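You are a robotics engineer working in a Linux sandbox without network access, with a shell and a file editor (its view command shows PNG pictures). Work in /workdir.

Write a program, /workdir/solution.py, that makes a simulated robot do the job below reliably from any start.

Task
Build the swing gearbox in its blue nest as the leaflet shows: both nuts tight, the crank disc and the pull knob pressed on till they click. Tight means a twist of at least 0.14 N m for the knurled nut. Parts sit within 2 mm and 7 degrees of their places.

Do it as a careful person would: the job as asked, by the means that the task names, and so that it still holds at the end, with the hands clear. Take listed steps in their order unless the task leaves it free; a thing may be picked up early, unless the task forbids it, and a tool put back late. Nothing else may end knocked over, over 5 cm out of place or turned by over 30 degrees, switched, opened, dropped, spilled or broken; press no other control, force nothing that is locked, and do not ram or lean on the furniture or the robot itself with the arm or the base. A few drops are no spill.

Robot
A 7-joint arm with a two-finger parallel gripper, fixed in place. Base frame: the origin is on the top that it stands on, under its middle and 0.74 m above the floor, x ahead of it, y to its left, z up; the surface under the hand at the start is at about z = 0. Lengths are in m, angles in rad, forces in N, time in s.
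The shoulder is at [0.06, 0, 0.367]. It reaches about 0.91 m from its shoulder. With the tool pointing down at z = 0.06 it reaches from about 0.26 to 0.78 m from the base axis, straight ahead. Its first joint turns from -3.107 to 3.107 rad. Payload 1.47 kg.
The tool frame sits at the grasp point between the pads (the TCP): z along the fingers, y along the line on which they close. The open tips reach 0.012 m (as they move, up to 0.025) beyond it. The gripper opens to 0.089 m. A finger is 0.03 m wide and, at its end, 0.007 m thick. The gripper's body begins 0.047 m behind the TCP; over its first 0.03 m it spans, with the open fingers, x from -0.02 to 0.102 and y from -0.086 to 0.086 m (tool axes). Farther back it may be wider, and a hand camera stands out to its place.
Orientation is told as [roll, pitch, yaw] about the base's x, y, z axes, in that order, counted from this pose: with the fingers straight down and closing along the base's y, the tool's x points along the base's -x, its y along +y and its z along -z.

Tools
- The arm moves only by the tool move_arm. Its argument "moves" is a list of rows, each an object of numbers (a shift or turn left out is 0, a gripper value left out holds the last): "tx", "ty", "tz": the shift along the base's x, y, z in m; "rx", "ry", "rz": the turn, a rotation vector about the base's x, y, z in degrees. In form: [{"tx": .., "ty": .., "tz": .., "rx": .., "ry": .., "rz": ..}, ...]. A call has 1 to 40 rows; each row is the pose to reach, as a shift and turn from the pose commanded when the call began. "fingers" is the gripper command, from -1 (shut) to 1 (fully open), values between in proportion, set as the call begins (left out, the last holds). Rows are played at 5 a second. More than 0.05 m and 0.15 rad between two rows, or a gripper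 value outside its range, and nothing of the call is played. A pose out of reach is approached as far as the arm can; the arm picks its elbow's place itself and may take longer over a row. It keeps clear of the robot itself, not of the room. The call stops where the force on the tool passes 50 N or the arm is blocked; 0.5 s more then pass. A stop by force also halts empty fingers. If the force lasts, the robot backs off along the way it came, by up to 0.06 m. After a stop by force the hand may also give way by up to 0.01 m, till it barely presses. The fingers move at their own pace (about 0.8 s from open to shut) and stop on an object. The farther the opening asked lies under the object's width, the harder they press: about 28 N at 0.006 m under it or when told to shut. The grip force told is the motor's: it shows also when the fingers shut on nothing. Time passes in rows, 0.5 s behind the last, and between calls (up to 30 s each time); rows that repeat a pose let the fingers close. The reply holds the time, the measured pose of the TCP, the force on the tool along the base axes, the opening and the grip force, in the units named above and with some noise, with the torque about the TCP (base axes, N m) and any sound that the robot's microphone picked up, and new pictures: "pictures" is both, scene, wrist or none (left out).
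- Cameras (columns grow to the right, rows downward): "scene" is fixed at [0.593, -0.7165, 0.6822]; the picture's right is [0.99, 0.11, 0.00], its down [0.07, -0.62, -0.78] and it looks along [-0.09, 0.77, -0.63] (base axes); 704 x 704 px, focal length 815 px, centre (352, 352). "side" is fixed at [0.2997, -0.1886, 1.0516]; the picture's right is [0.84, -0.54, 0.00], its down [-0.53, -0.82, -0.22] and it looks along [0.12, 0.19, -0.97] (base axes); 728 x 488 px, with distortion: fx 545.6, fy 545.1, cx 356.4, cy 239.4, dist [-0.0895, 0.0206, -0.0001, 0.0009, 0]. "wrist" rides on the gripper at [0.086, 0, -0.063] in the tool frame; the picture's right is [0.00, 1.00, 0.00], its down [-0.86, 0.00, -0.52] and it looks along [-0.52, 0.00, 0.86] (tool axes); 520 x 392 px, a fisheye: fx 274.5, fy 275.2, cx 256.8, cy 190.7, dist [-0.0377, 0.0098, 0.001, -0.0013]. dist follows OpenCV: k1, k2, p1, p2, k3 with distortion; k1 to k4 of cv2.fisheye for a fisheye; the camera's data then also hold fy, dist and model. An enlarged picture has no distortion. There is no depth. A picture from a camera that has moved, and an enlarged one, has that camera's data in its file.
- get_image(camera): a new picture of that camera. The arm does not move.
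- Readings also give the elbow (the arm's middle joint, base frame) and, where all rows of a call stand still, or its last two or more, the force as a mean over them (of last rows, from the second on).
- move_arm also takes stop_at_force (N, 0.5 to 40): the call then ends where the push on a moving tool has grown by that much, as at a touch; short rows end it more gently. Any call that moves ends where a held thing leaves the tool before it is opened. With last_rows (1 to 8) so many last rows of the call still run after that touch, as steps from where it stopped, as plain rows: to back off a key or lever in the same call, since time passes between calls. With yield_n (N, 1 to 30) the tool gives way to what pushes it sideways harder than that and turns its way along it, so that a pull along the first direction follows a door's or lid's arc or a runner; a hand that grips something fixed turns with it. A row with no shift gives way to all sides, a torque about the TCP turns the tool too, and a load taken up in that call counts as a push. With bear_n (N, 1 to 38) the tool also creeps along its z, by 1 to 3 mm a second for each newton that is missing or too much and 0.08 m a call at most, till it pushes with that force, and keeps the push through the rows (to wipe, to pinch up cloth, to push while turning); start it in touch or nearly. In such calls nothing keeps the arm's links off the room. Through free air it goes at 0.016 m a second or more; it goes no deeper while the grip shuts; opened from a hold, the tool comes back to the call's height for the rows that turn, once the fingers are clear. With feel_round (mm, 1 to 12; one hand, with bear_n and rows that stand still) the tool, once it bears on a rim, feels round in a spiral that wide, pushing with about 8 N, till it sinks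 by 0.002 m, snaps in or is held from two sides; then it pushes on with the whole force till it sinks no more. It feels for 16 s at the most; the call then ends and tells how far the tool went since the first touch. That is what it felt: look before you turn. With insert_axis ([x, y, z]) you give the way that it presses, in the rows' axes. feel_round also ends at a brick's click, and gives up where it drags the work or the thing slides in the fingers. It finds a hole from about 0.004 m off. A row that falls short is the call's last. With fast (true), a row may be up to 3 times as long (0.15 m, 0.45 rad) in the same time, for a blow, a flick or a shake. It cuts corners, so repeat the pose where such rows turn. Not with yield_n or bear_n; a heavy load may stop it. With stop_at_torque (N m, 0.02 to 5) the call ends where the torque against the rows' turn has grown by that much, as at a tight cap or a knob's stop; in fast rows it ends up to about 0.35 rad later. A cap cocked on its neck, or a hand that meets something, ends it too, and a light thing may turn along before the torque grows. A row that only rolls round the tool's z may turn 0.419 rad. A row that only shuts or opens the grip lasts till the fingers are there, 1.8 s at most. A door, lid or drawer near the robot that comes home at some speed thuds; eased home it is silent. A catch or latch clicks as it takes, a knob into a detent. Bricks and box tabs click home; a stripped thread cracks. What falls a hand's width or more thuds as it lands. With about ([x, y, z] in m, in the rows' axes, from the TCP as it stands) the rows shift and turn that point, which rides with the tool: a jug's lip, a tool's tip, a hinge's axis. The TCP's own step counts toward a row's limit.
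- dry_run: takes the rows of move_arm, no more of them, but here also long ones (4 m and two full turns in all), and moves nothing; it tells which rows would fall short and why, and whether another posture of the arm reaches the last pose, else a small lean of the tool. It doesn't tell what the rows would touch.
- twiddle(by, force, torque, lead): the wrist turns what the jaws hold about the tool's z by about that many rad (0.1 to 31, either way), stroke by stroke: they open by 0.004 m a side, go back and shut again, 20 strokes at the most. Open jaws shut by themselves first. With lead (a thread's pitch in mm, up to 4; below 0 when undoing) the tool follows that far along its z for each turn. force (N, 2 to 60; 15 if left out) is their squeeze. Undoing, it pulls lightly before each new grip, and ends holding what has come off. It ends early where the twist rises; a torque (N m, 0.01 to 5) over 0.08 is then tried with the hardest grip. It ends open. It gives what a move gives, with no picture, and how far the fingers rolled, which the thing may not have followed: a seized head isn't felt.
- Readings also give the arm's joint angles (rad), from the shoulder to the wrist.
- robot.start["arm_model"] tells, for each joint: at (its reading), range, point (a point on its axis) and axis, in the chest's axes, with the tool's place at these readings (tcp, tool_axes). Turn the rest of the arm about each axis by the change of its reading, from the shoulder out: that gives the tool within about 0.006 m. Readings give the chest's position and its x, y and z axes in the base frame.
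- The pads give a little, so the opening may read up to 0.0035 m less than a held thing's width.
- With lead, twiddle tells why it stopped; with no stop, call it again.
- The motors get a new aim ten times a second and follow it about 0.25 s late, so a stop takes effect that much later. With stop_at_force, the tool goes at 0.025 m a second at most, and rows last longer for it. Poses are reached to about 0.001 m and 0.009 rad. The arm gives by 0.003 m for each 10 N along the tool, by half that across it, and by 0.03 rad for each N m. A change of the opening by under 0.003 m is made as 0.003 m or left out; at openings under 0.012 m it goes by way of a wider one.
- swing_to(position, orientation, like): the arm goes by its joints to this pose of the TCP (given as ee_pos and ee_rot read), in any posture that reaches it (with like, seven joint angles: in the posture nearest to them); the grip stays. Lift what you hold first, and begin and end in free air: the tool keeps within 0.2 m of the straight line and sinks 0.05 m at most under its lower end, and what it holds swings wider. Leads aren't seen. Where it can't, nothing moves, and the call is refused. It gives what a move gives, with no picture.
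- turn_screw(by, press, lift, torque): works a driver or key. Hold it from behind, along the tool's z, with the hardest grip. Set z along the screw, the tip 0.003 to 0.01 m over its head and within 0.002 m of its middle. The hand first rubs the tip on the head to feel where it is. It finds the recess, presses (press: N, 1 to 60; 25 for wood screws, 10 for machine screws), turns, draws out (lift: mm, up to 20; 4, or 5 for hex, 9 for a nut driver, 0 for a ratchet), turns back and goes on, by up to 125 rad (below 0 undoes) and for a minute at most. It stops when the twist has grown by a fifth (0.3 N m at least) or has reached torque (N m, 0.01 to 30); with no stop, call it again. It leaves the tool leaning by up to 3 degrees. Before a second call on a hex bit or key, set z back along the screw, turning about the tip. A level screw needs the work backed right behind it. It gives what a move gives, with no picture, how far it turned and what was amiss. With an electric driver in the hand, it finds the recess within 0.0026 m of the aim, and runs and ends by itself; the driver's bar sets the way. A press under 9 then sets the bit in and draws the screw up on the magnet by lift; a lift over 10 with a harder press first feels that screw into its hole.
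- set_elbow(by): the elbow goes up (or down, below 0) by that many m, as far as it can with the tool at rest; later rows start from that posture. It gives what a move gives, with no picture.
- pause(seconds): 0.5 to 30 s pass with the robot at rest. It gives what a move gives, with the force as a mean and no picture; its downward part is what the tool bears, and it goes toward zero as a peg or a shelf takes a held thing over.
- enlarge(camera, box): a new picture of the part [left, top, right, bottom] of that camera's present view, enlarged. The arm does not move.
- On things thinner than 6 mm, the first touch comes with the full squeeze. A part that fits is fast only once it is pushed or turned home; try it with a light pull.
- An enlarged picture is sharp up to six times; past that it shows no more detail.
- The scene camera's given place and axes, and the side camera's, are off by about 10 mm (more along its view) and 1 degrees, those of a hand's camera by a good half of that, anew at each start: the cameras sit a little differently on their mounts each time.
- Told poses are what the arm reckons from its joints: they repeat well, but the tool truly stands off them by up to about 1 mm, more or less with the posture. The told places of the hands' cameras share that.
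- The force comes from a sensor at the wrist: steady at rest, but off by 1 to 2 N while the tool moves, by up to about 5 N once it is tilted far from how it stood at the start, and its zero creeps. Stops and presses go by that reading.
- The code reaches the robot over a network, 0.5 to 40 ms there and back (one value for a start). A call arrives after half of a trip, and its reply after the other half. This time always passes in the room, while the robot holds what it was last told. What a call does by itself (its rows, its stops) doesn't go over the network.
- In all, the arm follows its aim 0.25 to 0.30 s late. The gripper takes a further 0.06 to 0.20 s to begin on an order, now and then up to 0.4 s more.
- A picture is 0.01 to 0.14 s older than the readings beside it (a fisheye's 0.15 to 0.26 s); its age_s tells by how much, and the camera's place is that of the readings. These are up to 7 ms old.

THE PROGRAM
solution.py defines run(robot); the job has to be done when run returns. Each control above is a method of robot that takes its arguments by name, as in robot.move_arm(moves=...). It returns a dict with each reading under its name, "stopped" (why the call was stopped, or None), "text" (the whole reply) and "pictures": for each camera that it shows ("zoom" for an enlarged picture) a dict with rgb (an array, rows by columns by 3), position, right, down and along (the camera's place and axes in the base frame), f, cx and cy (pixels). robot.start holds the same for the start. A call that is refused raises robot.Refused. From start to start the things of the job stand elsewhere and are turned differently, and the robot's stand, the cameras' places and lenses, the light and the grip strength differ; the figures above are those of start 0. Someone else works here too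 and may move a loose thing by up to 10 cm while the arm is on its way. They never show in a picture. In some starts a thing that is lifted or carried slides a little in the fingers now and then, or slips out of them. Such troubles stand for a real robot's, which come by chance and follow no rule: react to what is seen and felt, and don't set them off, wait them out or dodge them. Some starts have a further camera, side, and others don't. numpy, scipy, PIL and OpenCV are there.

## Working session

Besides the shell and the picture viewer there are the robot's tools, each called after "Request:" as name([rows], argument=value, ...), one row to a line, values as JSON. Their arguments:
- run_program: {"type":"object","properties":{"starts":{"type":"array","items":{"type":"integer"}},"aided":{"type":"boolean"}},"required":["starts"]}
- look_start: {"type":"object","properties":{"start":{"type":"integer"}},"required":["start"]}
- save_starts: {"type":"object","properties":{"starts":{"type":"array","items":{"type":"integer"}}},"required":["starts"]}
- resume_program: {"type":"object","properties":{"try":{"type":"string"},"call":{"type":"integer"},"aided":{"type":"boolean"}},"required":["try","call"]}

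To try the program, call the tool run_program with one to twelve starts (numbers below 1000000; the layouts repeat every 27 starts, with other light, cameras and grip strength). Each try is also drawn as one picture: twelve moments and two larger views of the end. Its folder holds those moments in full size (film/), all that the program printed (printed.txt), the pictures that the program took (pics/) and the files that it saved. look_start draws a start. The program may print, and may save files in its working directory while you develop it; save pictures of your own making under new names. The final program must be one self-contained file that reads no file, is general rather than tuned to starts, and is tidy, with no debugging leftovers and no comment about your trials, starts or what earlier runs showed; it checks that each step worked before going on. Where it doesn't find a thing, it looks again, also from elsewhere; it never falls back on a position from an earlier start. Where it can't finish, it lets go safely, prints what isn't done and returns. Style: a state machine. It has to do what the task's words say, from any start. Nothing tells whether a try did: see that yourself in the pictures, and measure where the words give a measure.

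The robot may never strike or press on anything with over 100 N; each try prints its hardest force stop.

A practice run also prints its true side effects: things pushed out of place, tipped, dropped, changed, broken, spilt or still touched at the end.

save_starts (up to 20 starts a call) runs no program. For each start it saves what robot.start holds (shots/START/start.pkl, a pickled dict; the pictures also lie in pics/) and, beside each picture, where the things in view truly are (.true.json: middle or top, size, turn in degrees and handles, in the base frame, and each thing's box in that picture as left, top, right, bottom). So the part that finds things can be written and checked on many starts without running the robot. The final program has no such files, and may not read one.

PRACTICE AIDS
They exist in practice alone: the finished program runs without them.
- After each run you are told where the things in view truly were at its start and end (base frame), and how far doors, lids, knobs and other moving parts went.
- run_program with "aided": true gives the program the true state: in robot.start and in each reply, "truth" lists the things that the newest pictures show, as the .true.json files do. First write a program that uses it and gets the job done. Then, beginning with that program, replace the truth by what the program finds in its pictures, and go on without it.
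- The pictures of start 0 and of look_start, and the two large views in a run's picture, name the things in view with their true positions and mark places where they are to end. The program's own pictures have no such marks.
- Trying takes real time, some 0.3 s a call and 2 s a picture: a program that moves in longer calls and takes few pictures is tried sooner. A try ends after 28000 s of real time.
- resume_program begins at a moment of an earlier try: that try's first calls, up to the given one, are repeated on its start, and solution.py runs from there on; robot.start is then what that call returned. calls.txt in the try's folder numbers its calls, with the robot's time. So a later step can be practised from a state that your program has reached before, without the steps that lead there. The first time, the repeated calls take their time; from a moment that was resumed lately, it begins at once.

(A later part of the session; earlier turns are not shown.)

```bash
cd /workdir && cat src/d_arm.py src/e_eyes.py
```

```text
# ---------------------------------------------------------------- the arm

class Chain:
    """The arm's kinematics, for many postures at once."""

    FLIP = 2.65                                 # the fifth joint with the wrist flipped, for near work

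    def __init__(self, start):
        model, chest = start['arm_model'], np.array(start['chest position'])
        self.zero = np.array(model['at'])
        self.points = np.array(model['point']) + chest
        self.axes = unit(np.array(model['axis']))
        self.tool = frame(*model['tool_axes'], model['tcp'] + chest)
        self.low, self.high = np.array(model['range']).T
        self.low[3] = 0.33                      # the elbow stays on this side of straight
        self.twists = np.zeros((7, 4, 4))
        for twist, point, axis in zip(self.twists, self.points, self.axes):
            twist[:3, :3] = np.cross(np.eye(3), axis)
            twist[:3, 3] = np.cross(point, axis)

    def forward(self, q):
        """The tool's poses, and a point and the direction of each joint's axis."""
        T = np.tile(np.eye(4), (len(q), 1, 1))
        points, axes = [], []
        for i, twist in enumerate(self.twists):
            points.append(T[:, :3, :3] @ self.points[i] + T[:, :3, 3])
            axes.append(T[:, :3, :3] @ self.axes[i])
            a = (q[:, i] - self.zero[i])[:, None, None]
            T = T @ (np.eye(4) + np.sin(a) * twist + (1 - np.cos(a)) * twist @ twist)
        return T @ self.tool, np.stack(points, 1), np.stack(axes, 1)

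    def postures(self, tools):
        """The ways to reach tool poses, with the wrist plain or flipped: the pose's index, joints, strain."""
        tools = np.asarray(tools)
        bearing = np.arctan2(tools[:, 1, 3], tools[:, 0, 3] - SHOULDER[0])
        upright = Rotation.from_rotvec(np.cross(-tools[:, :3, 2], Z)).apply(tools[:, :3, 0])
        roll = bearing - np.arctan2(upright[:, 1], upright[:, 0])
        seeds = []
        for flip, bend in [(0, 0.8), (self.FLIP, -0.5), (-self.FLIP, -0.5)]:
            seeds.append(np.tile([0, 0.3, 0, 2.1, flip, bend, 0], (len(tools), 1)))
            seeds[-1][:, 0], seeds[-1][:, 6] = bearing, wrap(roll - flip)
        index = np.tile(np.arange(len(tools)), 3)
        q, strain = self.solve(tools[index], np.vstack(seeds))
        found = np.isfinite(strain)
        return index[found], q[found], strain[found]

    def solve(self, tools, seeds, passing=False):
        """Joint angles for tool poses, near the seeds, and their strain (infinite if out of reach).

        Unless it is only passing through, the arm keeps its elbow up and its wrist easy.
        """
        tools = np.asarray(tools)
        q = seeds + np.zeros((len(tools), 7))
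        margin = np.array([0.2, 0.2, 0.2, 0.2, 0.2, 0.2, 0.25])
        weight = np.array([0, 0, 0.4, 0, 0.2, 0, 0]) * (not passing)
        flipped = np.abs(q[:, 4]) > np.pi / 2
        easy = np.outer(flipped * np.sign(q[:, 4]) * self.FLIP, np.arange(7) == 4)
        for _ in range(30):
            T, points, axes = self.forward(q)
            miss = np.hstack([400 * (tools[:, :3, 3] - T[:, :3, 3]),
                              50 * np.cross(T[:, :3, :3], tools[:, :3, :3], axis=1).sum(2)])
            J = np.concatenate([400 * np.cross(axes, T[:, None, :3, 3] - points), 100 * axes], 2)
            excess = q - np.clip(q, self.low + margin, self.high - margin)
            stiffness = weight + 0.05 + 150 * (excess != 0)
            step = np.linalg.solve(J @ J.transpose(0, 2, 1) + stiffness[:, None] * np.eye(7),
                                   J @ miss[..., None] - (weight * (q - easy) + 150 * excess)[..., None])[..., 0]
            q = q + step * np.minimum(1, 0.25 / (np.abs(step).max(1, keepdims=True) + 1e-9))
            if np.abs(step).max() < 2e-3:
                break
        strain = (3 * weight * (q - easy) ** 2 + 150 * excess ** 2).sum(1) + 0.3 * flipped
        strain += 3 * np.maximum(0.9 - q[:, 3], 0) ** 2 + 10 * np.maximum(q[:, 3] - 2.8, 0) ** 2
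        reached = (np.linalg.norm(miss, axis=1) < 0.5) & ((np.abs(q[:, 2]) < 0.9) | passing)
        reached &= np.all((q > self.low + 0.08) & (q < self.high - 0.08), 1)
        return q, np.where(reached, strain, np.inf)

    def link_balls(self, q):
        """Centres and radii of balls that cover the forearm and the wrist."""
        points = self.forward(q)[1]
        forearm = [points[:, 3] + s * (points[:, 4] - points[:, 3]) for s in np.linspace(0, 0.8, 5)]
        return np.stack(forearm + [points[:, 4], points[:, 6]], 1), np.array([0.06] * 5 + [0.07, 0.055])


def effort(start, end):
    """How much of a way it is from one posture to another; a flip of the wrist counts extra."""
    return 0.45 * np.abs(end - start).max(-1) + 3 * (np.abs(end[..., 4] - start[..., 4]) > 1.5)


class Trouble(Exception):
    """A step that did not work; the state machine decides what follows."""


class Arm:
    """Moves the hand, clear of what is known to stand about."""

    CLUTTER = 0.040                             # no loose part on the bench stands higher,
    HEAP = 0.085                                # nor one that has fallen on the gearbox,
    UNKNOWN = 0.285                             # nor the leaflet
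    MARGIN = 0.015
    STRIDE = np.array([1.5, 1.2, 0.8, 1.5, 0.55, 1.2, 5.0])     # how far each joint turns in one swing
    LOW_ARCHES = [(0.015, [0.5]), (0.04, [0.5]), (0.03, [0.3, 0.7]), (0.09, [0.5]), (0.05, [0, 0.5, 1])]
    HIGH_ARCHES = [(0.12, [0.1, 0.5, 0.9]), (0.2, [0, 0.5, 1]), (0.12, np.arange(7) / 6), (0.3, np.arange(7) / 6)]

    def __init__(self, robot):
        self.robot = robot
        self.chain = Chain(robot.start)
        self.floor = self.UNKNOWN               # the height that the hand stays over in free air
        self.furniture = []                     # bodies that the whole arm keeps clear of
        self.work = []                          # bodies that the hand only passes over
        self.load = None                        # the held body, in the tool's frame
        self.pinched = None                     # the width of what the fingers squeeze
        self.clicked = False                    # whether a click has been heard since this was last cleared
        self.read(robot.start)

    def read(self, reply, aimed=None):
        """Takes in a reply. The pose aimed at, which the next rows count from, holds if the tool is about there."""
        self.tool = pose(reply['ee_pos'], Rotation.from_euler('xyz', reply['ee_rot']).as_rotvec()) @ DOWN
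        there = aimed is not None and gap_between(aimed, self.tool) < 1.8 * MM and twist_between(aimed, self.tool) < DEG
        self.aimed = aimed if there else self.tool
        self.q = np.array(reply['joint angles'])
        self.opening = reply['opening']
        self.clicked |= any(sound in str(reply.get('heard')) for sound in ('snap', 'click'))
        self.still = False
        return reply

    def rest(self):
        """Lets the arm come to rest, as a picture is older than the readings beside it."""
        if not self.still:
            self.read(self.robot.pause(seconds=0.5), self.aimed)
            self.still = True

    def play(self, tools, **options):
        """Plays rows through these poses."""
        rows = [dict(zip(('tx', 'ty', 'tz', 'rx', 'ry', 'rz'),
                         np.r_[T[:3, 3] - self.aimed[:3, 3], turn_between(self.aimed, T) / DEG].tolist()))
                for T in tools]
        if 'opening' in options:
            options['fingers'] = float(np.clip(2 * options.pop('opening') / FULL_OPENING - 1, -1, 1))
        return self.read(self.robot.move_arm(moves=rows, **options), None if 'bear_n' in options else tools[-1])

    def line(self, goal, step=0.03, **options):
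        """Goes straight to a pose. Tells why it was stopped, if it was."""
        start = self.aimed
        turn, shift = turn_between(start, goal), goal[:3, 3] - start[:3, 3]
        count = int(np.clip(np.ceil(max(np.linalg.norm(shift) / step, np.linalg.norm(turn) / 0.14)), 1, 40))
        stopped = self.play([shifted(turned(start, s * turn), s * shift) for s in np.arange(1, count + 1) / count],
                            **options)['stopped']
        if stopped and 'on the row' in stopped:
            share = (self.tool[:3, 3] - start[:3, 3]) @ shift / max(shift @ shift, 1e-9)
            self.aimed = shifted(turned(start, np.clip(share, 0, 1) * turn), share * shift)
        return stopped

    def stay(self, rows, **options):
        return self.play([self.aimed] * rows, **options)

    def open_to(self, opening):
        self.pinched = None
        if abs(opening - self.opening) > 2 * MM:
            self.stay(1, opening=opening)

    def pinch(self, width):
        """Squeezes something of this width. Tells whether it is there."""
        self.pinched = width
        self.stay(1, opening=width - 8 * MM)
        return -4 * MM < self.opening - width < 2 * MM

    def release(self):
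        self.load = None
        if self.pinched:
            self.open_to(max(self.opening, self.pinched) + 8 * MM)

    def feel_to(self, goal, near, step=0.005, forces=(3.5, 3.5)):
        """Goes straight for a pose till it meets something; after a stop farther off than near it tries again."""
        for force in forces:
            stopped = self.line(goal, step, stop_at_force=force)
            if not stopped or gap_between(self.tool, goal) < near or self.dropped():
                break
        return stopped

    def dropped(self):
        return self.load is not None and self.opening < self.pinched - 5 * MM

    def holds(self):
        return self.load is not None and not self.dropped()

    def rise(self, direction=Z):
        """Draws the hand back into free air. A held thing that resists is let go."""
        for _ in range(3):
            goal = self.cleared([self.aimed], direction, self.opening, self.load)[0]
            if gap_between(self.aimed, goal) < 1.5 * MM:
                break
            stopped = self.line(goal, 0.012, **({} if self.load is None else {'stop_at_force': 12}))
            if stopped and self.load is not None and not self.dropped():
                self.release()
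                raise Trouble('the part would not come up')

    def cleared(self, tools, backs, opening, load):
        """These poses, each drawn back along its direction till the hand and its load are in free air."""
        tools = np.array(tools)
        for _ in range(40):
            lack = 5 * MM - room(tools, opening, self.work, self.floor, load)
            if lack.max() < 0.5 * MM:
                break
            tools[:, :3, 3] += backs * np.maximum(lack, 0)[:, None]
        return tools

    def arm_room(self, q):
        centres, radii = self.chain.link_balls(q)
        gaps = centres[..., 2] - self.floor
        for body in self.furniture + ROBOT[::2]:
            gaps = np.minimum(gaps, body.distance(centres))
        return (gaps - radii).min(1)

    def free_room(self, q, opening):
        """The gap in free air at each posture; over the bench a small one counts as enough."""
        tools = self.chain.forward(q)[0]
        low = room(tools, opening, self.work, self.floor, self.load) + self.MARGIN - 3 * MM
        beside = room(tools, opening, self.furniture + ROBOT, load=self.load)
        return np.minimum.reduce([low, beside, self.arm_room(q)])

    def passable(self, stops):
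        """Whether the swings through these postures are direct and clear; only near its ends may the way be tight."""
        legs = np.linspace(stops[:-1], stops[1:], 48, axis=1)
        tips = [self.chain.forward(leg)[0][:, :3, 3] for leg in legs]
        if any(np.linalg.norm(p - np.linspace(p[0], p[-1], len(p)), axis=1).max() > 0.16
               or p[:, 2].min() < min(p[0, 2], p[-1, 2]) - 0.035 for p in tips):
            return False
        tips, gaps = np.vstack(tips), self.free_room(np.vstack(legs), self.opening)
        needed = np.min([gaps[i] - 2 * MM + 0.15 * np.linalg.norm(tips - tips[i], axis=1) for i in (0, -1)], 0)
        return np.all(gaps >= np.minimum(needed, self.MARGIN))

    def aside(self, q):
        """A posture near this one in which the hand has more room."""
        tool = self.chain.forward(q[None])[0][0]
        near, strain = self.chain.solve([shifted(tool, apply(spin, (0.08, 0, 0.03))) for spin in SPINS[::3]], q)
        near = np.vstack([q, near[np.isfinite(strain)]])
        return near[np.argmax(self.free_room(near, self.opening) + self.free_room((near + q) / 2, self.opening))]

    def arches(self, start, end, rise, shares):
        """Postures at these shares of the way between two others, with the hand raised, and perhaps moved in or out."""
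        share = np.array(shares)[:, None]
        seeds = start + share * (end - start)
        tools = self.chain.forward(seeds)[0]
        ends = self.chain.forward(np.array([start, end]))[0][:, 2, 3]
        tools[:, 2, 3] = ends[0] + share[:, 0] * (ends[1] - ends[0]) + rise
        for out, passing in itertools.product((0, 0.06, -0.06, -0.15), (False, True)):
            vias, strain = self.chain.solve([shifted(T, out * outward(T[:3, 3])) for T in tools], seeds, passing)
            if np.isfinite(strain).all():
                yield vias

    def routes(self, start, end):
        """Ever wider ways from one posture to another, as the postures to swing through."""
        yield np.array([start, end])
        for arches, sidestep in itertools.product((self.LOW_ARCHES, self.HIGH_ARCHES), (False, True)):
            first, last = ([start, self.aside(start)], [self.aside(end), end]) if sidestep else ([start], [end])
            for arch in arches:
                for vias in self.arches(first[-1], last[0], *arch):
                    yield np.array([*first, *vias, *last])

    def travel(self, goal, q):
        """Goes through free air to a pose, in the posture q. Tells whether there was a way."""
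        near = np.abs(q - self.q).max() < 0.35 and gap_between(self.tool, goal) < 0.02
        stops = np.array([self.q, q]) if near else next(filter(self.passable, self.routes(self.q, q)), None)
        if stops is None:
            return False
        stops = np.vstack([np.linspace(a, b, 2 + int(np.max(np.abs(b - a) / self.STRIDE)))[1:]
                           for a, b in zip(stops, stops[1:])])
        for tool, like in zip([*self.chain.forward(stops)[0][:-1], goal], stops):
            orientation = Rotation.from_matrix((tool @ DOWN)[:3, :3]).as_euler('xyz')
            try:
                reply = self.robot.swing_to(position=tool[:3, 3].tolist(), orientation=orientation.tolist(),
                                            like=like.tolist())
            except self.robot.Refused:
                return False
            if self.read(reply, tool)['stopped']:
                raise Trouble('stopped on the way: ' + reply['stopped'])
        return gap_between(self.tool, goal) < 5 * MM

    def take(self, ways):
        """Travels to the start of the best of these ways that it can get to; gives that way, or None."""
        for way in sorted(ways, key=lambda way: way.cost + 0.3 * effort(self.q, way.q))[:20]:
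            if self.travel(way.before, way.q):
                return way
        return None

    def reach_best(self, tools, costs):
        """Travels to the cheapest of these poses that is free and in reach. Tells whether there was a way."""
        tools = np.asarray(tools)
        index, q, strain = self.chain.postures(tools)
        costs = np.asarray(costs)[index] + strain + effort(self.q, q)
        costs[self.free_room(q, self.opening) < 0.8 * self.MARGIN] = np.inf
        return any(np.isfinite(costs[i]) and self.travel(tools[index[i]], q[i]) for i in np.argsort(costs)[:8])


# ---------------------------------------------------------------- the cameras

class Eyes:
    """Takes pictures, and brings the hand's camera to where it sees a point."""

    def __init__(self, robot, arm):
        self.robot, self.arm = robot, arm
        self.first = {name: View(picture) for name, picture in robot.start['pictures'].items()}
        self.lens = self.first['wrist']
        self.mount = inverse(arm.tool) @ self.lens.told     # the hand's camera in the tool's frame, as told
        self.trim = pose()                                  # and how it really sits against that
        self.on_hand(self.lens)
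        self.trim_by_fingers([self.lens])

    def on_hand(self, view):
        view.eye = view.told @ self.trim
        view.tool, view.opening = view.told @ inverse(self.mount), self.arm.opening
        view.hand = [Body(hand_shape(view.opening), view.tool)]
        return view

    def picture(self, camera='wrist'):
        if camera != 'wrist':
            return View(self.robot.get_image(camera=camera)['pictures'][camera], self.first[camera].mat)
        self.arm.rest()
        return self.on_hand(View(self.robot.get_image(camera=camera)['pictures'][camera], self.lens.mat))

    def close_up(self, point, radius):
        """An enlarged picture, by the hand's camera, of a ball round a point."""
        self.arm.rest()
        seen = apply(inverse(self.arm.tool @ self.mount @ self.trim), point)
        half = np.clip(self.lens.focal[0] * np.arctan(radius / np.linalg.norm(seen)), 44, self.lens.size[1] / 2 - 2)
        middle = np.clip(self.lens.pixels(seen), half, self.lens.size - half)
        reply = self.robot.enlarge(camera='wrist', box=np.r_[middle - half, middle + half].tolist())
        return self.on_hand(View(reply['pictures']['zoom'], self.lens.mat))

    def try_to_see(self, point, distance, angles, facing=None):
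        """Brings the camera to that distance from a point, which it sees at one of these angles to the tool.

        The camera looks along facing as nearly as it can. Tells whether there was a way.
        """
        tools, eyes, costs = [], [], []
        for yaw, angle, lean in itertools.product(np.arange(0, 360, 20), angles, (-30, -15, 0, 15, 30, 45)):
            tool = pose(turn=np.cross(outward(point), Z) * lean * DEG) @ flat(0, 0, 0, yaw * DEG) @ DOWN
            sight = tool[:3, :3] @ [-np.sin(angle * DEG), 0, np.cos(angle * DEG)]
            eyes.append(point - distance * sight)
            tools.append(shifted(tool, eyes[-1] - apply(tool, self.mount[:3, 3])))
            costs.append(0.03 * abs(lean) + 10 * max(0, 0.75 + sight[2])
                         + (0 if facing is None else 8 * (1 + unit(tool[:3, 0] * [1, 1, 0]) @ facing)))
        lines = np.linspace(eyes, np.tile(point, (len(eyes), 1)), 40)[:-5]
        for body in self.arm.furniture + ROBOT:
            costs = np.where(body.distance(lines).min(0) < 12 * MM, np.inf, costs)
        return self.arm.reach_best(tools, costs)

    def go_and_see(self, *where):
        if not self.try_to_see(*where):
            raise Trouble('there is no way to a good view')

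    def retrim(self, trim, views):
        self.trim = trim
        for view in views:
            view.eye = view.told @ trim

    def trim_by_fingers(self, views):
        """Finds roughly how the camera sits, from where it sees the fingers."""
        sights = [(copy.copy(view), Body(fingers_shape(view.opening), view.tool)) for view in views]
        for view, _ in sights:
            view.hand = []
        x, _ = fit(lambda x: [(view, view.told @ pose(x[:3], x[3:]), fingers) for view, fingers in sights],
                   np.r_[5 * MM, 5 * MM, 10 * MM, [0.5 * DEG] * 3])
        self.retrim(pose(x[:3], x[3:]), views)

    def trim_by_nest(self, views, nests):
        """Refines how the camera sits so that the nest, as each view has it, is in one place; gives that place."""
        tips = apply(inverse(self.mount), fingers_shape(FULL_OPENING).points[::25])
        corners, level = NEST.points[::40], flat(*nests[-1][:2, 3], 0, yaw_of(nests[-1]))
        spread = np.r_[[3 * MM] * 3, [0.6 * DEG] * 3, 0.01, 0.01, MM, 0.05, [0.5 * MM] * 3 * len(views)]

        def moved(x):
            return self.trim @ pose(x[:3], x[3:6]), level @ flat(*x[6:10])

        def misfit(u):
            trim, nest = moved(u * spread)
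            errors = [self.lens.pixels(apply(inverse(trim), tips)) - self.lens.pixels(apply(inverse(self.trim), tips))]
            for view, seen, drift in zip(views, nests, (u * spread)[10:].reshape(-1, 3)):
                eye = shifted(view.told @ trim, drift)
                errors.append(view.pixels(apply(inverse(eye) @ nest, corners)) - view.project(apply(seen, corners)))
            return np.r_[u, np.vstack(errors).ravel()]

        trim, nest = moved(least_squares(misfit, 0 * spread).x * spread)
        self.retrim(trim, views)
        return nest
```

```bash
cd /workdir && for r in 023 019; do ./py -m dev.t_reg $r 2>&1 | python -c "
import sys,re
for l in sys.stdin:
    m=re.search(r'd\[ *(\S+) +(\S+)',l)
    if not m: continue
    d=(float(m[1])**2+float(m[2])**2)**.5
    if ('NONE' in l and d<8) or 'BAD' in l: print(l.strip())
"; done
```

```text
019_start87/ 286 pull knob v1 n4 s0.82 l1.00 t4/180 d[-0.75  0.67 -6.4 ] BAD
```

```bash
cd /workdir && cat src/g_plan.py; cat dev/r9.py; awk 'length>120{print FILENAME": "FNR": "length}' src/*.py
```

```text
# ---------------------------------------------------------------- choosing poses

@dataclass
class Way:
    """A pose for the hand, the pose in free air that it is reached from, and the arm's posture there."""
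    cost: float
    index: int
    goal: np.ndarray
    before: np.ndarray
    q: np.ndarray


class Planner:
    """Chooses how to take a part and how to put it down, by clearance, reach and uprightness."""

    SLACK = 9 * MM                              # by how much the fingers are wider than a part they pass
    LEAN = 47 * DEG                             # the most that the hand leans
    REGRIP = 9.0                                # the demerit of putting a part down to take it anew
    STROKE = 2.3                                # how far the wrist rolls in one stroke on a nut

    def __init__(self, arm, bench):
        self.arm, self.bench = arm, bench

    def beside(self, tools, opening):
        """The room to spare by the furniture, and by the robot's body, which the arm keeps some way off."""
        return np.minimum(room(tools, opening, self.arm.furniture) - 2 * MM, room(tools, opening, ROBOT) - 4 * MM)

    def ways(self, goals, openings, bodies, lean=LEAN, load=None, upward=False):
        """The ways to these poses from free air, along the fingers or straight down, best first."""
        arm, goals = self.arm, np.asarray(goals)
        leans = np.arccos(np.clip(-goals[:, 2, 2], -1, 1))
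        index = np.flatnonzero(leans < lean)
        for opening in openings:
            index = index[room(goals[index], opening, [], 0.0) > 0.7 * MM]
        if not len(index):
            return []
        backs = np.tile(Z, (len(index), 1)) if upward else -goals[index, :3, 2]
        befores = arm.cleared(goals[index], backs, max(openings), load)
        gap = np.min([room(goals[index], opening, bodies) for opening in openings]
                     + [room(goals[index] + share * (befores - goals[index]), max(openings), bodies)
                        for share in (0.2, 0.45)], 0)
        beside = np.min([self.beside(T, max(openings)) for T in (goals[index], befores)], 0)
        costs = sum(weight * np.maximum(1 - least / wanted, 0) ** 2
                    for weight, least, wanted in [(4, gap, 5 * MM), (3, beside, 20 * MM), (8, beside, 6 * MM)])
        free = (gap > 0.3 * MM) & (beside > 0)
        if not free.any():
            return []
        index, befores, costs = index[free], befores[free], costs[free] + 0.05 * leans[index[free]] / DEG
        which, q, strain = arm.chain.postures(goals[index])
        if not len(which):
            return []
        above, more = arm.chain.solve(befores[which], q)
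        costs = costs[which] + np.maximum(strain, more)
        costs[np.minimum(arm.arm_room(q), arm.arm_room(above)) < 0.01] = np.inf
        return [Way(costs[i], index[which[i]], goals[index[which[i]]], befores[which[i]], above[i])
                for i in np.argsort(costs) if np.isfinite(costs[i])]

    def seatings(self, step, tool, width):
        """The ways to seat a part that the tool holds so, by its symmetric turns; at a pinch, a little aslant."""
        bench, kind, screwed = self.bench, step.kind, step.fastening == 'screw'
        if screwed and np.linalg.norm(tool[:2, 3] - tool[:2, 2] * (tool[2, 3] - 8 * MM) / tool[2, 2]) > 2 * MM:
            return []
        seat = shifted(bench.plate @ step.seat, step.landing * MM * Z)
        for slant in (0, 1.5, -1.5):
            goals = turned(seat, np.cross(outward(seat[:3, 3]), Z) * slant * DEG) @ kind.symmetry @ tool
            ways = self.ways(goals, (width, width + 7 * MM), [bench.nest, *bench.assembly()], step.lean * DEG,
                             Body(kind.shape, inverse(tool)), upward=True)
            ways = [way for way in ways if not screwed or self.can_roll(way, width + 8 * MM)]
            for way in ways:
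                way.cost += 2 * abs(slant) + 0.8 * screwed * angle_between(way.goal[:3, 2], -Z) / DEG
            if ways:
                return ways
        return []

    def can_roll(self, way, opening):
        """Whether the hand has room there for a stroke on a nut."""
        rolls = np.array([flat(0, 0, 0, a) for a in np.linspace(0, self.STROKE, 10)])
        return (way.q[6] < self.arm.chain.high[6] - self.STROKE - 0.2
                and self.beside(way.goal @ rolls, opening).min() > 4 * MM)

    def pickings(self, step, part, tried, loose):
        """Grips and ways to take a part, clear of the fixtures and of these loose things, best first.

        Those from which it can be seated directly are preferred, and those unlike the grips tried in vain.
        """
        kind, found = step.kind, []

        def regrip(grip):
            """The demerit of a grip that is too steep to seat the part with."""
            lean = np.arccos(np.clip(-(step.seat @ kind.symmetry @ grip.tool)[:, 2, 2].min(), -1, 1)) / DEG
            return (lean > step.lean) * (self.REGRIP + 0.1 * np.clip(lean - self.LEAN / DEG, 0, 30))

        def least(grip):
            return grip.cost + regrip(grip) + sum(2 + 2 * (other.pitch == grip.pitch) + (other is grip)
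                                                  for other in tried if other.width == grip.width)

        for grip in sorted(kind.grips, key=least):
            if found and least(grip) > 0.8 * min(way.cost for _, way in found):
                break
            ways = self.ways(part.pose @ kind.symmetry @ grip.tool, (grip.width, grip.width + self.SLACK),
                             self.bench.fixtures() + loose)
            seatings = self.seatings(step, grip.tool, grip.width) if ways else []
            for way in ways:
                onward = [seating.cost + 0.3 * effort(way.q, seating.q) for seating in seatings
                          if seating.index == way.index or not kind.keyed]
                way.cost += least(grip) + min(onward + [self.REGRIP * (not regrip(grip))])
                found.append((grip, way))
        return sorted(found, key=lambda item: item[1].cost + 0.3 * effort(self.arm.q, item[1].q))

    def pressings(self, cap, height, opening, spins):
        """The ways to set the fingertips on the top of a cap; if the hand must lean, it leans across their edge."""
        top = apply(cap.pose, height * Z)
        goals = [turned(flat(*top, yaw_of(cap.pose)) @ spin, np.cross(outward(top), Z) * lean * DEG)
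                 @ DOWN @ pose(-fingertip(opening) * Z) for lean in (0, 4, 8, 12) for spin in spins]
        ways = self.ways(goals, (opening,), self.bench.assembly(), upward=True)
        for way in ways:
            way.cost += 20 * abs(way.goal[2, 0])
        return ways

    def set_downs(self, kind, load, width):
        """The ways to put the held part down on a free spot, as nearly upright as the hand can lean."""
        bench, tool = self.bench, self.arm.tool
        upright = min((pose(turn=Y * lean * DEG) @ DOWN for lean in sorted(range(-45, 46), key=abs)),
                      key=lambda T: round(kind.tilt(T @ load.pose) / (1.5 * DEG)))
        height = max(-apply(upright, load.points)[:, 2].min(), MM - room([upright], width, [], 0.0)[0])
        upright = shifted(upright, np.r_[-apply(upright, load.middle)[:2], height])
        spots = bench.grid[::10, ::10].reshape(-1, 3)
        gaps = np.min([body.distance(spots + 3 * MM * Z) for body in [bench, *bench.fixtures()]], 0)
        gaps = np.min([gaps, *[body.distance(spots + 0.07 * Z) - 0.06 for body in bench.furniture + ROBOT]], 0)
        costs = (np.linalg.norm(spots - tool[:3, 3], axis=1) + 5 * np.maximum(kind.shape.radius + 0.05 - gaps, 0)
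                 + 3 * np.maximum(np.abs(np.linalg.norm((spots - SHOULDER)[:, :2], axis=1) - 0.45) - 0.12, 0))
        goals = [pose(spot * [1, 1, 0]) @ spin @ upright for spot in spots[np.argsort(costs)[:8:2]] for spin in SPINS[::2]]
        return self.ways(goals, (width, width + self.SLACK), [*bench.fixtures(), bench], load=load, upward=True)
import warnings; warnings.simplefilter('ignore')
NAME = {WORM_KIND.name: 'steel worm', COVER_KIND.name: 'gearbox cover', CRANK_KIND.name: 'crank gear', IDLER_KIND.name: 'idler gear', WHITE_KIND.name: 'worm gear', NUT_KIND.name: 'knurled nut', KNOB_KIND.name: 'pull knob', DISC_KIND.name: 'crank disc'}
def truth_of(job):
    ts = [t for t in job.robot.truth if t['name'] == NAME[job.kind.name]]
    return [(np.round(apply(inverse(job.bench.plate), t['centre']) / MM).astype(int).tolist(), t['tilt']) for t in ts]
class Dropper(Job):
    def grasp(s):
        if s.dropped_once: debug('TRUTH', truth_of(s), np.round(apply(inverse(s.bench.plate), s.part.middle) / MM), round(s.kind.tilt(s.part.pose) / DEG))
        return super().grasp()
    def insert(s):
        arm = s.arm
        if not s.dropped_once and 9 - len(s.steps) in s.which:
            s.dropped_once = True
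            d = np.r_[s.rnd.normal(size=2) * s.rnd.choice([0.002, 0.012, 0.02]), 0]
            arm.line(shifted(arm.aimed, d)); arm.stay(2, opening=min(0.089, s.grip.width + 0.012)); arm.stay(3, opening=s.grip.width - 0.008)
            s.sight0 = s.eyes.close_up(apply(s.bench.plate, 0.02 * Z), 0.12)
            print('DROP', s.kind.name, np.round(d / MM)[:2], truth_of(s)); debug('DROP', s.kind.name, truth_of(s))
        if s.kind is DISC_KIND and 8 not in s.which: s.goal = turned(s.goal, 10 * DEG * Z, s.landing()[:3, 3])
        return super().insert()
    def true_up(s):
        print('TRUE_UP', round(s.misturn / DEG, 1)); return super().true_up()
    def begin_step(s):
        s.dropped_once = False
        if 5 > max(s.which) < 9 - len(s.steps): s.steps = []
        return super().begin_step()
def run(robot):
    spy = Spy(robot); job = Dropper(spy); job.rnd = np.random.default_rng(int(abs(robot.start['ee_pos'][1]) * 1e4))
    job.which = WHICH[job.rnd.integers(len(WHICH))]
    try: job.run()
    except Exception: traceback.print_exc(); debug(traceback.format_exc())
    if job.steps:
        debug('EXTRA'); job.arm.open_to(0.03)
        for k in range(3):
            c = apply(job.bench.plate, 0.02 * Z)
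            if job.eyes.try_to_see(c, 0.19, (5, 12), apply(SPINS[12 * k], X)): job.eyes.close_up(c, 0.08)
        print('END', job.kind.name, truth_of(job))
    spy.save(); pickle.dump((job.eyes.trim, job.bench.nest.pose, job.bench.plate, job.arm.furniture[1].pose), open('cal.pkl', 'wb'))
WHICH = [(0, 1, 2, 3, 4), (0, 1, 2, 3, 4), (1, 2, 3, 4), (2, 3, 4), (3, 4)]
src/a_geo.py: 125: 121
src/c_vis.py: 201: 123
src/f_bench.py: 220: 188
src/g_plan.py: 134: 123
src/h_job.py: 103: 144
src/h_job.py: 195: 131
src/h_job.py: 201: 123
src/h_job.py: 246: 124
src/h_job.py: 249: 217
src/h_job.py: 326: 130
src/h_job.py: 404: 121
src/h_job.py: 443: 121
```

```bash
cd /workdir && cat src/a_geo.py | sed -n 1,135p
```

```text
"""Builds the swing gearbox in its nest.

A state machine (class Job) surveys the bench, then takes each part through
find -> pick -> carry -> seat -> fasten -> check. Things are measured by fitting
the edges of simple solid models to the hand camera's pictures.
Poses are 4 x 4 matrices in the base frame; shapes are written in mm.
"""
import copy
import itertools
from dataclasses import dataclass, field

import cv2
import numpy as np
from scipy.optimize import least_squares, linprog
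from scipy.spatial.transform import Rotation

MM = 1e-3
DEG = np.pi / 180
X, Y, Z = np.eye(3)
DOWN = np.diag([-1.0, 1.0, -1.0, 1.0])
SHOULDER = np.array([0.06, 0.0, 0.367])
FULL_OPENING = 0.089


# ---------------------------------------------------------------- geometry

def wrap(angle):
    return (angle + np.pi) % (2 * np.pi) - np.pi


def unit(v):
    return v / np.maximum(np.linalg.norm(v, axis=-1, keepdims=True), 1e-12)


def pose(at=(0, 0, 0), turn=(0, 0, 0)):
    """The pose with this position and this rotation vector."""
    T = np.eye(4)
    T[:3, :3] = cv2.Rodrigues(np.array(turn, float))[0]
    T[:3, 3] = at
    return T


def frame(x, y, z, at):
    T = np.eye(4)
    T[:3] = np.column_stack([x, y, z, at])
    return T


def flat(x, y, z=0.0, yaw=0.0):
    return pose((x, y, z), (0, 0, yaw))


def along(axis, at):
    """A pose whose z is this axis, by the least turn from upright."""
    hinge = np.cross(Z, axis)
    hinge = unit(hinge) if np.linalg.norm(hinge) > 1e-6 else X
    return pose(at, hinge * angle_between(Z, axis))


def inverse(T):
    return np.linalg.inv(T)


def apply(T, points):
    return np.asarray(points) @ T[:3, :3].T + T[:3, 3]


def shifted(T, by):
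    return pose(by) @ T


def turned(T, turn, about=None):
    """T, turned by a rotation vector in the base's axes about a point (its own origin)."""
    about = T[:3, 3] if about is None else about
    return pose(about, turn) @ pose(-about) @ T


def turn_between(A, B):
    return Rotation.from_matrix(B[:3, :3] @ A[:3, :3].T).as_rotvec()


def angle_between(a, b):
    return np.arctan2(np.linalg.norm(np.cross(a, b)), np.dot(a, b))


def twist_between(A, B):
    return np.linalg.norm(turn_between(A, B))


def gap_between(A, B):
    return np.linalg.norm(A[:3, 3] - B[:3, 3])


def apart(T, others):
    """Whether a place is none of these others."""
    return all(gap_between(T, other) > 14 * MM for other in others)


def yaw_of(T):
    return np.arctan2(T[1, 0], T[0, 0])


def outward(point):
    """The level direction from the robot's column to a point."""
    return unit((point - SHOULDER) * [1, 1, 0])


def piece(z0, z1, r=0.0, top=None, size=None, at=(0, 0), hole=False, crisp=True):
    """An upright cylinder or cone (radius r to top), or a box (size) with corners of radius r.

    Only the edges of crisp pieces are looked for in pictures.
    """
    core = (0, 0) if size is None else np.array(size) / 2 - r
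    return np.r_[np.r_[at, core, r, r if top is None else top, z0, z1] * MM, hole, crisp]


class Shape:
    """A rigid thing: the union of its pieces, less those that are holes."""

    def __init__(self, *pieces):
        self.pieces = np.array(pieces)
        self.hole, self.crisp = self.pieces[:, 8:].T > 0
        rims = [[self.rim(p, p[4], p[6]), self.rim(p, p[5], p[7])] for p in self.pieces]
        self.hulls = [np.vstack([low[0], high[0]]) for (low, high), p in zip(rims, self.pieces) if not p[8]]
        self.rim_points, self.rim_tangents = map(np.vstack, zip(*itertools.chain(*itertools.compress(rims, self.crisp))))
        self.points = np.vstack(self.hulls)
        self.low, self.high = self.points.min(0), self.points.max(0)
        self.middle = (self.low + self.high) / 2
        self.radius = np.linalg.norm(self.points - self.middle, axis=1).max()

    @staticmethod
    def rim(p, r, z):
        """Points and tangents round a piece's outline."""
        step = max(1.2 * MM, (4 * (p[2] + p[3]) + 2 * np.pi * r) / 130)
        points, tangents = [], []
```

```bash
cd /workdir && cat src/b_models.py; sed -n 195,205p src/c_vis.py
```

```text
# ---------------------------------------------------------------- the things

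# The plate's frame: origin on the bench under its middle, x along it away from the worm.
PINS = {'white': (-26, 0), 'idler': (0, 0), 'crank': (26, 0)}
STUDS = [(-9, -21.5), (47, 19)]
CRADLE_X, PLATE_TOP, PIN_TOP, STUD_TOP, COVER_TOP = -44.8, 14, 29.2, 47, 39

NEST = Shape(piece(0, 7.6, size=(171.4, 85.7)), piece(7.6, 15.95, size=(140.4, 82.5)),
             piece(8, 15.95, size=(118.5, 60.4), hole=True))
PLATE = Shape(piece(8, PLATE_TOP, 5.8, size=(115.6, 57.5)),
              *[p for at in PINS.values() for p in (piece(PLATE_TOP, PIN_TOP - 1, 2, at=at),
                                                    piece(PIN_TOP - 1, PIN_TOP, 2, top=1, at=at))],
              *[p for at in STUDS for p in (piece(PLATE_TOP, STUD_TOP - 1, 2.45, at=at),
                                            piece(STUD_TOP - 1, STUD_TOP, 2.45, top=1.45, at=at))],
              *[piece(PLATE_TOP, 25.4, size=(12.8, 4), at=(CRADLE_X, y)) for y in (-14.8, 14.8)],
              *[piece(25.4, 32.4, size=(3, 4), at=(CRADLE_X + x, y)) for x in (-4.9, 4.9) for y in (-14.8, 14.8)])
RACKS = Shape(piece(0, 6, size=(180, 52), at=(-220, 50)), piece(0, 6, size=(48, 52), at=(-170, -60)),
              *[piece(6, 21, 2, at=(-220 + x, 50)) for x in (-57, 0, 57)],
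              *[piece(6, 24, size=(12.8, 4), at=(-170, -60 + y)) for y in (-14.8, 14.8)])
WORKSPACE = Shape(piece(-80, 0, size=(124, 66)))
THREAD_PITCH = 0.8
TORQUE = 0.19                                   # N m, with a margin over the 0.14 that makes a nut tight
# The leaflet's frame: origin in the middle of its foot, y towards its back, where the bench ends.
LEAFLET = Body(Shape(piece(-2, 0, size=(420, 297), at=(0, 148.5))), pose(turn=X * 63.2 * DEG))
LEAFLET_BACK = Shape(piece(0, 4, size=(420, 193), at=(0, 96.5)), piece(0, 200, size=(300, 80), at=(0, 150)))
WALLS = Shape(piece(0, 1500, size=(200, 1600), at=(-700, 0)), piece(0, 1500, size=(1800, 200), at=(0, 500)))
ROBOT = [Body(Shape(piece(55, 100, size=(274, 344), at=(0, 50)), piece(0, 60, 100)), pose()),
         Body(Shape(piece(100, 112, 63, at=(60, 0)), piece(100, 430, 50, at=(60, 0))), pose()),
         Body(Shape(piece(100, 1200, 30, at=(-105, 168))), pose())]


def mouth(r):
    """The rim of the bore in a part's underside."""
    return piece(0.2, 0.3, r)


WORM = Shape(piece(-21, -11, 2.4), piece(11, 21, 2.4), piece(-12.2, 12.2, 4.2, crisp=False))
CRANK = Shape(piece(0.2, 4.7, 18.9), piece(4.7, 17.8, 5.95), piece(17.8, 25.4, 4.5), piece(25.4, 33.2, 3),
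              piece(33.2, 34, 3, top=2.3), mouth(2.3))
IDLER = Shape(piece(0.2, 7, 6.6), piece(7, 9.9, 17.95), piece(9.9, 19, 5.85), piece(15, 19, 2.1, hole=True),
              mouth(2.3))
WHITE = Shape(piece(0.2, 11.5, 8.25), piece(11.5, 18, 14.05), piece(18, 25.5, 4.5), piece(25.5, 35.3, 3),
              piece(35.3, 36.1, 3, top=2.3), mouth(2.3))
COVER = Shape(piece(0, 25, 6.2, size=(116, 58)), piece(25, 26.4, size=(12, 24), at=(-47, 0)),
              *[piece(22.5, 25, 4.9, at=PINS[name], hole=True) for name in ('white', 'crank')],
              *[piece(22.5, 25, 2.8, at=at, hole=True) for at in STUDS])
LABEL = Body(Shape(COVER.pieces[1]), pose(PLATE_TOP * MM * Z))      # the cover's red label, in the plate's frame
ON_LABEL = np.array([(-47, y, 26.4) for y in (-8, 0, 8)]) * MM      # points on it, in the cover's frame
NUT = Shape(piece(0.1, 3.3, 5.5), piece(3.3, 12, 8.35), piece(0, 12, 2.8, hole=True))
KNOB = Shape(piece(0.2, 8.8, 6), piece(8.8, 11, 7.5, top=9.5, crisp=False), piece(11, 18, 9.5),
             piece(18, 20, 9.5, top=7.5), mouth(3.3))
DISC = Shape(piece(0.2, 9.5, 12.5), piece(9.5, 11, 12.5, top=11), piece(11, 18, 2, at=(7.5, 0), crisp=False),
             mouth(3.3))
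CRANK_PIN = Shape(piece(11, 18, 2, at=(7.5, 0)))


def fingertip(opening):
    """How far the fingertips reach beyond the tool's origin."""
    return np.sqrt(0.055 ** 2 - (opening / 2 - 0.009) ** 2) - 0.0299


def fingers_shape(opening):
    """The ends of the fingers, exactly enough to measure by, in the tool's frame."""
    half, tip = opening / 2 / MM, fingertip(opening) / MM - 1.2
    return Shape(*[piece(tip - length, tip, size=(29.1, thick), at=(0, side * (half + out)))
                   for side in (-1, 1) for length, thick, out in [(15, 4.8, 5.2), (40, 2.8, 1.4)]])


def hand_shape(opening):
    """The parts of the hand that can hide things from its camera, in the tool's frame."""
    half, tip = opening / 2 / MM, fingertip(opening) / MM
    pieces = [piece(-110, -47, size=(42, 104))]
    for side in (-1, 1):
        pieces += [piece(tip - 17, tip - 1, size=(32, 7), at=(0, side * (half + 3.5))),
                   piece(tip - 50, tip - 17, size=(32, 13), at=(0, side * (half + 6.5))),
                   piece(tip - 66, tip - 48, size=(38, 26), at=(0, side * (half + 15))),
                   piece(tip - 95, tip - 64, size=(38, 42), at=(0, side * (half + 22)))]
    return Shape(*pieces)


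def hand_balls(opening):
    """Balls (x, y, z, radius) that cover the hand, in the tool's frame."""
    half, tip = opening / 2 / MM, fingertip(opening) / MM
    balls = [(x, side * (half + out), tip, 0) for x in (-14.5, 14.5) for side in (-1, 1) for out in (0, 7)]
    for back, out, radius, xs in [(3.5, 3.5, 3.5, (-12, -8, -4, 0, 4, 8, 12)), (10, 3.5, 3.5, (-12.5, -6, 0, 6, 12.5)),
                                  (22, 6, 6, (-11, -4, 4, 11)), (34, 6, 6, (-11, 0, 11)), (46, 7, 7, (-10, 10)),
                                  (58, 15, 13, (-7, 7)), (74, 37 - 0.21 * half, 14, (-6, 6))]:
        balls += [(x, side * (half + out), tip - back, radius) for x in xs for side in (-1, 1)]
    balls += [(0, y, -69, 23) for y in (-28, 0, 28)] + [(0, y, -100, 37) for y in (-20, 20)]
    balls += [(0, 0, -140, 48), (0, 0, -175, 57), (0, 0, -215, 50), (87, 0, -66, 23), (60, 0, -95, 14),
              (-47, 0, -93, 26), (-47, 0, -122, 26)]
    return np.array(balls) * MM


def room(tools, opening, bodies, floor=-1.0, load=None):
    """The least gap between the hand with its load, at each pose, and these bodies or a level floor."""
    tools, balls = np.asarray(tools), hand_balls(opening)
    if load is not None:
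        points = load.points[::max(1, len(load.points) // 50)]
        balls = np.vstack([balls, np.c_[points, np.zeros(len(points))]])
    centres = balls[:, :3] @ tools[:, :3, :3].transpose(0, 2, 1) + tools[:, None, :3, 3]
    gaps = centres[..., 2] - floor
    for body in bodies:
        gaps = np.minimum(gaps, body.distance(centres))
    return (gaps - balls[:, 3]).min(1)


@dataclass
class Grip:
    """A way to hold a part. The point pinched and the tool's pose are in the part's frame."""
    width: float
    middle: np.ndarray
    tool: np.ndarray
    pitch: float
    cost: float


PITCHES = (0, 3, 8, 14, 22, 32, 45, 60, 75, 90, 105, 120, 135)
SLIDES = (0, 6, 11)                             # how far from the middle of the pads a part is pinched
CORNERS = (*SLIDES, 12.8)


def either_way(values):
    return sorted({sign * value for value in values for sign in (1, -1)})


def grips(shape, width, height, length, reach, cost=0.0, turn=(0, 0, 0), pitches=PITCHES, slides=SLIDES):
    """The grips that pinch a part along an upright line of this length, with the tips about reach past its middle."""
    middle, tip = pose(height * MM * Z, turn), fingertip(width * MM)
    line = apply(middle, np.outer(np.linspace(-0.5, 0.5, 21) * length * MM, Z))
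    wider = [Body(Shape(p), pose()) for p in shape.pieces if p[4] > (width / 2 + 0.5) * MM]
    found = []
    for pitch, slide, share in itertools.product(either_way(pitches), either_way(slides), (1, 0.55, 0.1)):
        tool = middle @ pose(turn=Y * pitch * DEG) @ DOWN @ pose((slide * MM, 0, share * reach * MM - tip))
        x, _, z = apply(inverse(tool), line).T
        covered = np.mean((np.abs(x) < 14 * MM) & (z < tip - 0.5 * MM))
        if covered > max(0.4, 3.2 / length) and room([tool], width * MM, wider)[0] > MM:
            found.append(Grip(width * MM, middle[:3, 3], tool, abs(pitch) * DEG,
                              cost + 4 * (1 - covered) + 0.5 * (1 - share) + 0.05 * abs(slide) + 0.03 * abs(pitch)))
    return found


SPINS = np.array([flat(0, 0, 0, a * DEG) for a in range(0, 360, 10)])


@dataclass
class Kind:
    """A kind of part. From above it shows its colour at the height face, over this outline (a diameter, or sides)."""
    name: str
    shape: Shape
    colour: str
    face: float
    outline: tuple
    grips: list
    falls: tuple = ()                           # the tilts at which it can lie when it has fallen over
    symmetry: np.ndarray = field(default_factory=SPINS.copy)        # the turns that leave it the same to grip
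    keyed: bool = False                         # whether only one of these turns is right in its seat
    rest: tuple = (0, 0, 0)                     # how it is turned when it lies as it should
    shiny: bool = False                         # whether highlights would pass for its edges

    def lying(self, place, tilt=0.0):
        """The part at rest on a level surface, with its middle over a place."""
        body = Body(self.shape, pose(turn=Y * tilt * DEG) @ pose(turn=self.rest))
        return Body(self.shape, place @ shifted(body.pose, -np.r_[body.middle[:2], body.points[:, 2].min()]))

    def tilt(self, T):
        """How far a pose is tilted from the way the part should lie."""
        return abs(angle_between(T[:3, 2], Z) - np.linalg.norm(self.rest))


WORM_KIND = Kind('steel worm', WORM, 'grey', 4, (42, 8),
                 grips(WORM, 42, 0, 5, 3, turn=X * 90 * DEG, pitches=(0,), slides=CORNERS)
                 + grips(WORM, 8.4, 0, 10, 3, pitches=(90, 80, 70, 60, 50), slides=CORNERS)
                 + grips(WORM, 8.4, 6, 10, 3, cost=1, pitches=(90, 80, 70, 60, 50), slides=CORNERS),
                 symmetry=np.vstack([SPINS, SPINS @ pose(turn=X * np.pi)]), rest=Y * 90 * DEG, shiny=True)
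CRANK_KIND = Kind('black crank gear', CRANK, 'black', 4, (38,),
                  grips(CRANK, 11.9, 11.4, 12, 4.9) + grips(CRANK, 38.6, 2.7, 4.6, 1.5, cost=3), (90, 119))
IDLER_KIND = Kind('yellow idler gear', IDLER, 'yellow', 9, (36,),
                  grips(IDLER, 12, 14.7, 8, 3.4) + grips(IDLER, 36.7, 8.2, 3.5, 4, cost=3), (32, 90, 143, 180))
WHITE_KIND = Kind('white gear', WHITE, 'white', 16, (28,),
                  grips(WHITE, 9, 22, 7, 2.4) + grips(WHITE, 28.7, 14.7, 6.5, 4, cost=3), (62, 90, 122))
COVER_KIND = Kind('cover', COVER, 'grey', 14, (122, 66), grips(COVER, 58, 17, 16, 8),
                  symmetry=SPINS[::18], keyed=True)
NUT_KIND = Kind('knurled nut', NUT, 'yellow', 8, (17,), grips(NUT, 16.7, 8, 8, 3.5), (49, 90, 180))
KNOB_KIND = Kind('pull knob', KNOB, 'blue', 15, (20,), grips(KNOB, 19, 14.5, 7, 4.5), (70, 90, 180))
DISC_KIND = Kind('crank disc', DISC, 'red', 7, (25,), grips(DISC, 25, 5.5, 8, 3.3), (90, -157), keyed=True)


@dataclass
class Step:
    """One step of the leaflet. Heights are in mm above the part's seat."""
    kind: Kind
    seat: np.ndarray                            # its pose in the plate's frame
    entry: float                                # where it first meets what it goes on
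    landing: float = 0.0                        # where it comes to rest before it is fastened
    fastening: str = ''
    slack: float = 3.0                          # how far above its landing it may stop and yet be in
    lean: float = 25.0                          # by how many degrees the hand may lean as it seats it
    centring: bool = False                      # whether it must draw the plate to the nest's middle to clear the rim


def seat_at(place, height, turn=(0, 0, 0)):
    return pose(np.r_[place, height] * MM, turn)


STEPS = [Step(WORM_KIND, seat_at((CRADLE_X, 0), 28.2, X * 90 * DEG), 8.5, lean=45),
         Step(CRANK_KIND, seat_at(PINS['crank'], PLATE_TOP), 15.5, slack=11),
         Step(IDLER_KIND, seat_at(PINS['idler'], PLATE_TOP), 15.5, slack=11),
         Step(WHITE_KIND, seat_at(PINS['white'], PLATE_TOP), 15.5, slack=11),
         Step(COVER_KIND, seat_at((0, 0), PLATE_TOP), 14, slack=1.7, centring=True),
         *[Step(NUT_KIND, seat_at(stud, COVER_TOP), 8, 4.7, 'screw', slack=1.7, lean=5) for stud in STUDS],
         Step(KNOB_KIND, seat_at(PINS['white'], 42), 8.5, 1, 'press'),
         Step(DISC_KIND, seat_at(PINS['crank'], 40.2), 8.3, 1, 'press')]
        width = int(np.clip(2.5 * np.percentile(sway, 90) + 3 * noise.max(), 4, 90))
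        strength, offset = map(np.vstack, zip(*[g.measure(width) for g in groups]))
        blur = np.maximum(noise, 0.12 * sway)
        starts = [0 * u]
        if reach:
            sigma = float(np.median(blur))
            table = np.minimum(cv2.GaussianBlur(np.float32(strength), (2 * int(3 * sigma) + 1, 1), sigma) * 2.5 * sigma, 1)
            tries = reach * random.normal(size=(2000, len(u))) * random.uniform(0.3, 1.3, (2000, 1))
            some = slice(None, None, 1 + len(J) // 500)
            column = np.clip(np.rint(tries @ J[some].T).astype(int) + width, 0, 2 * width)
            merit = table[some][np.arange(column.shape[1]), column] @ weight[some]
```

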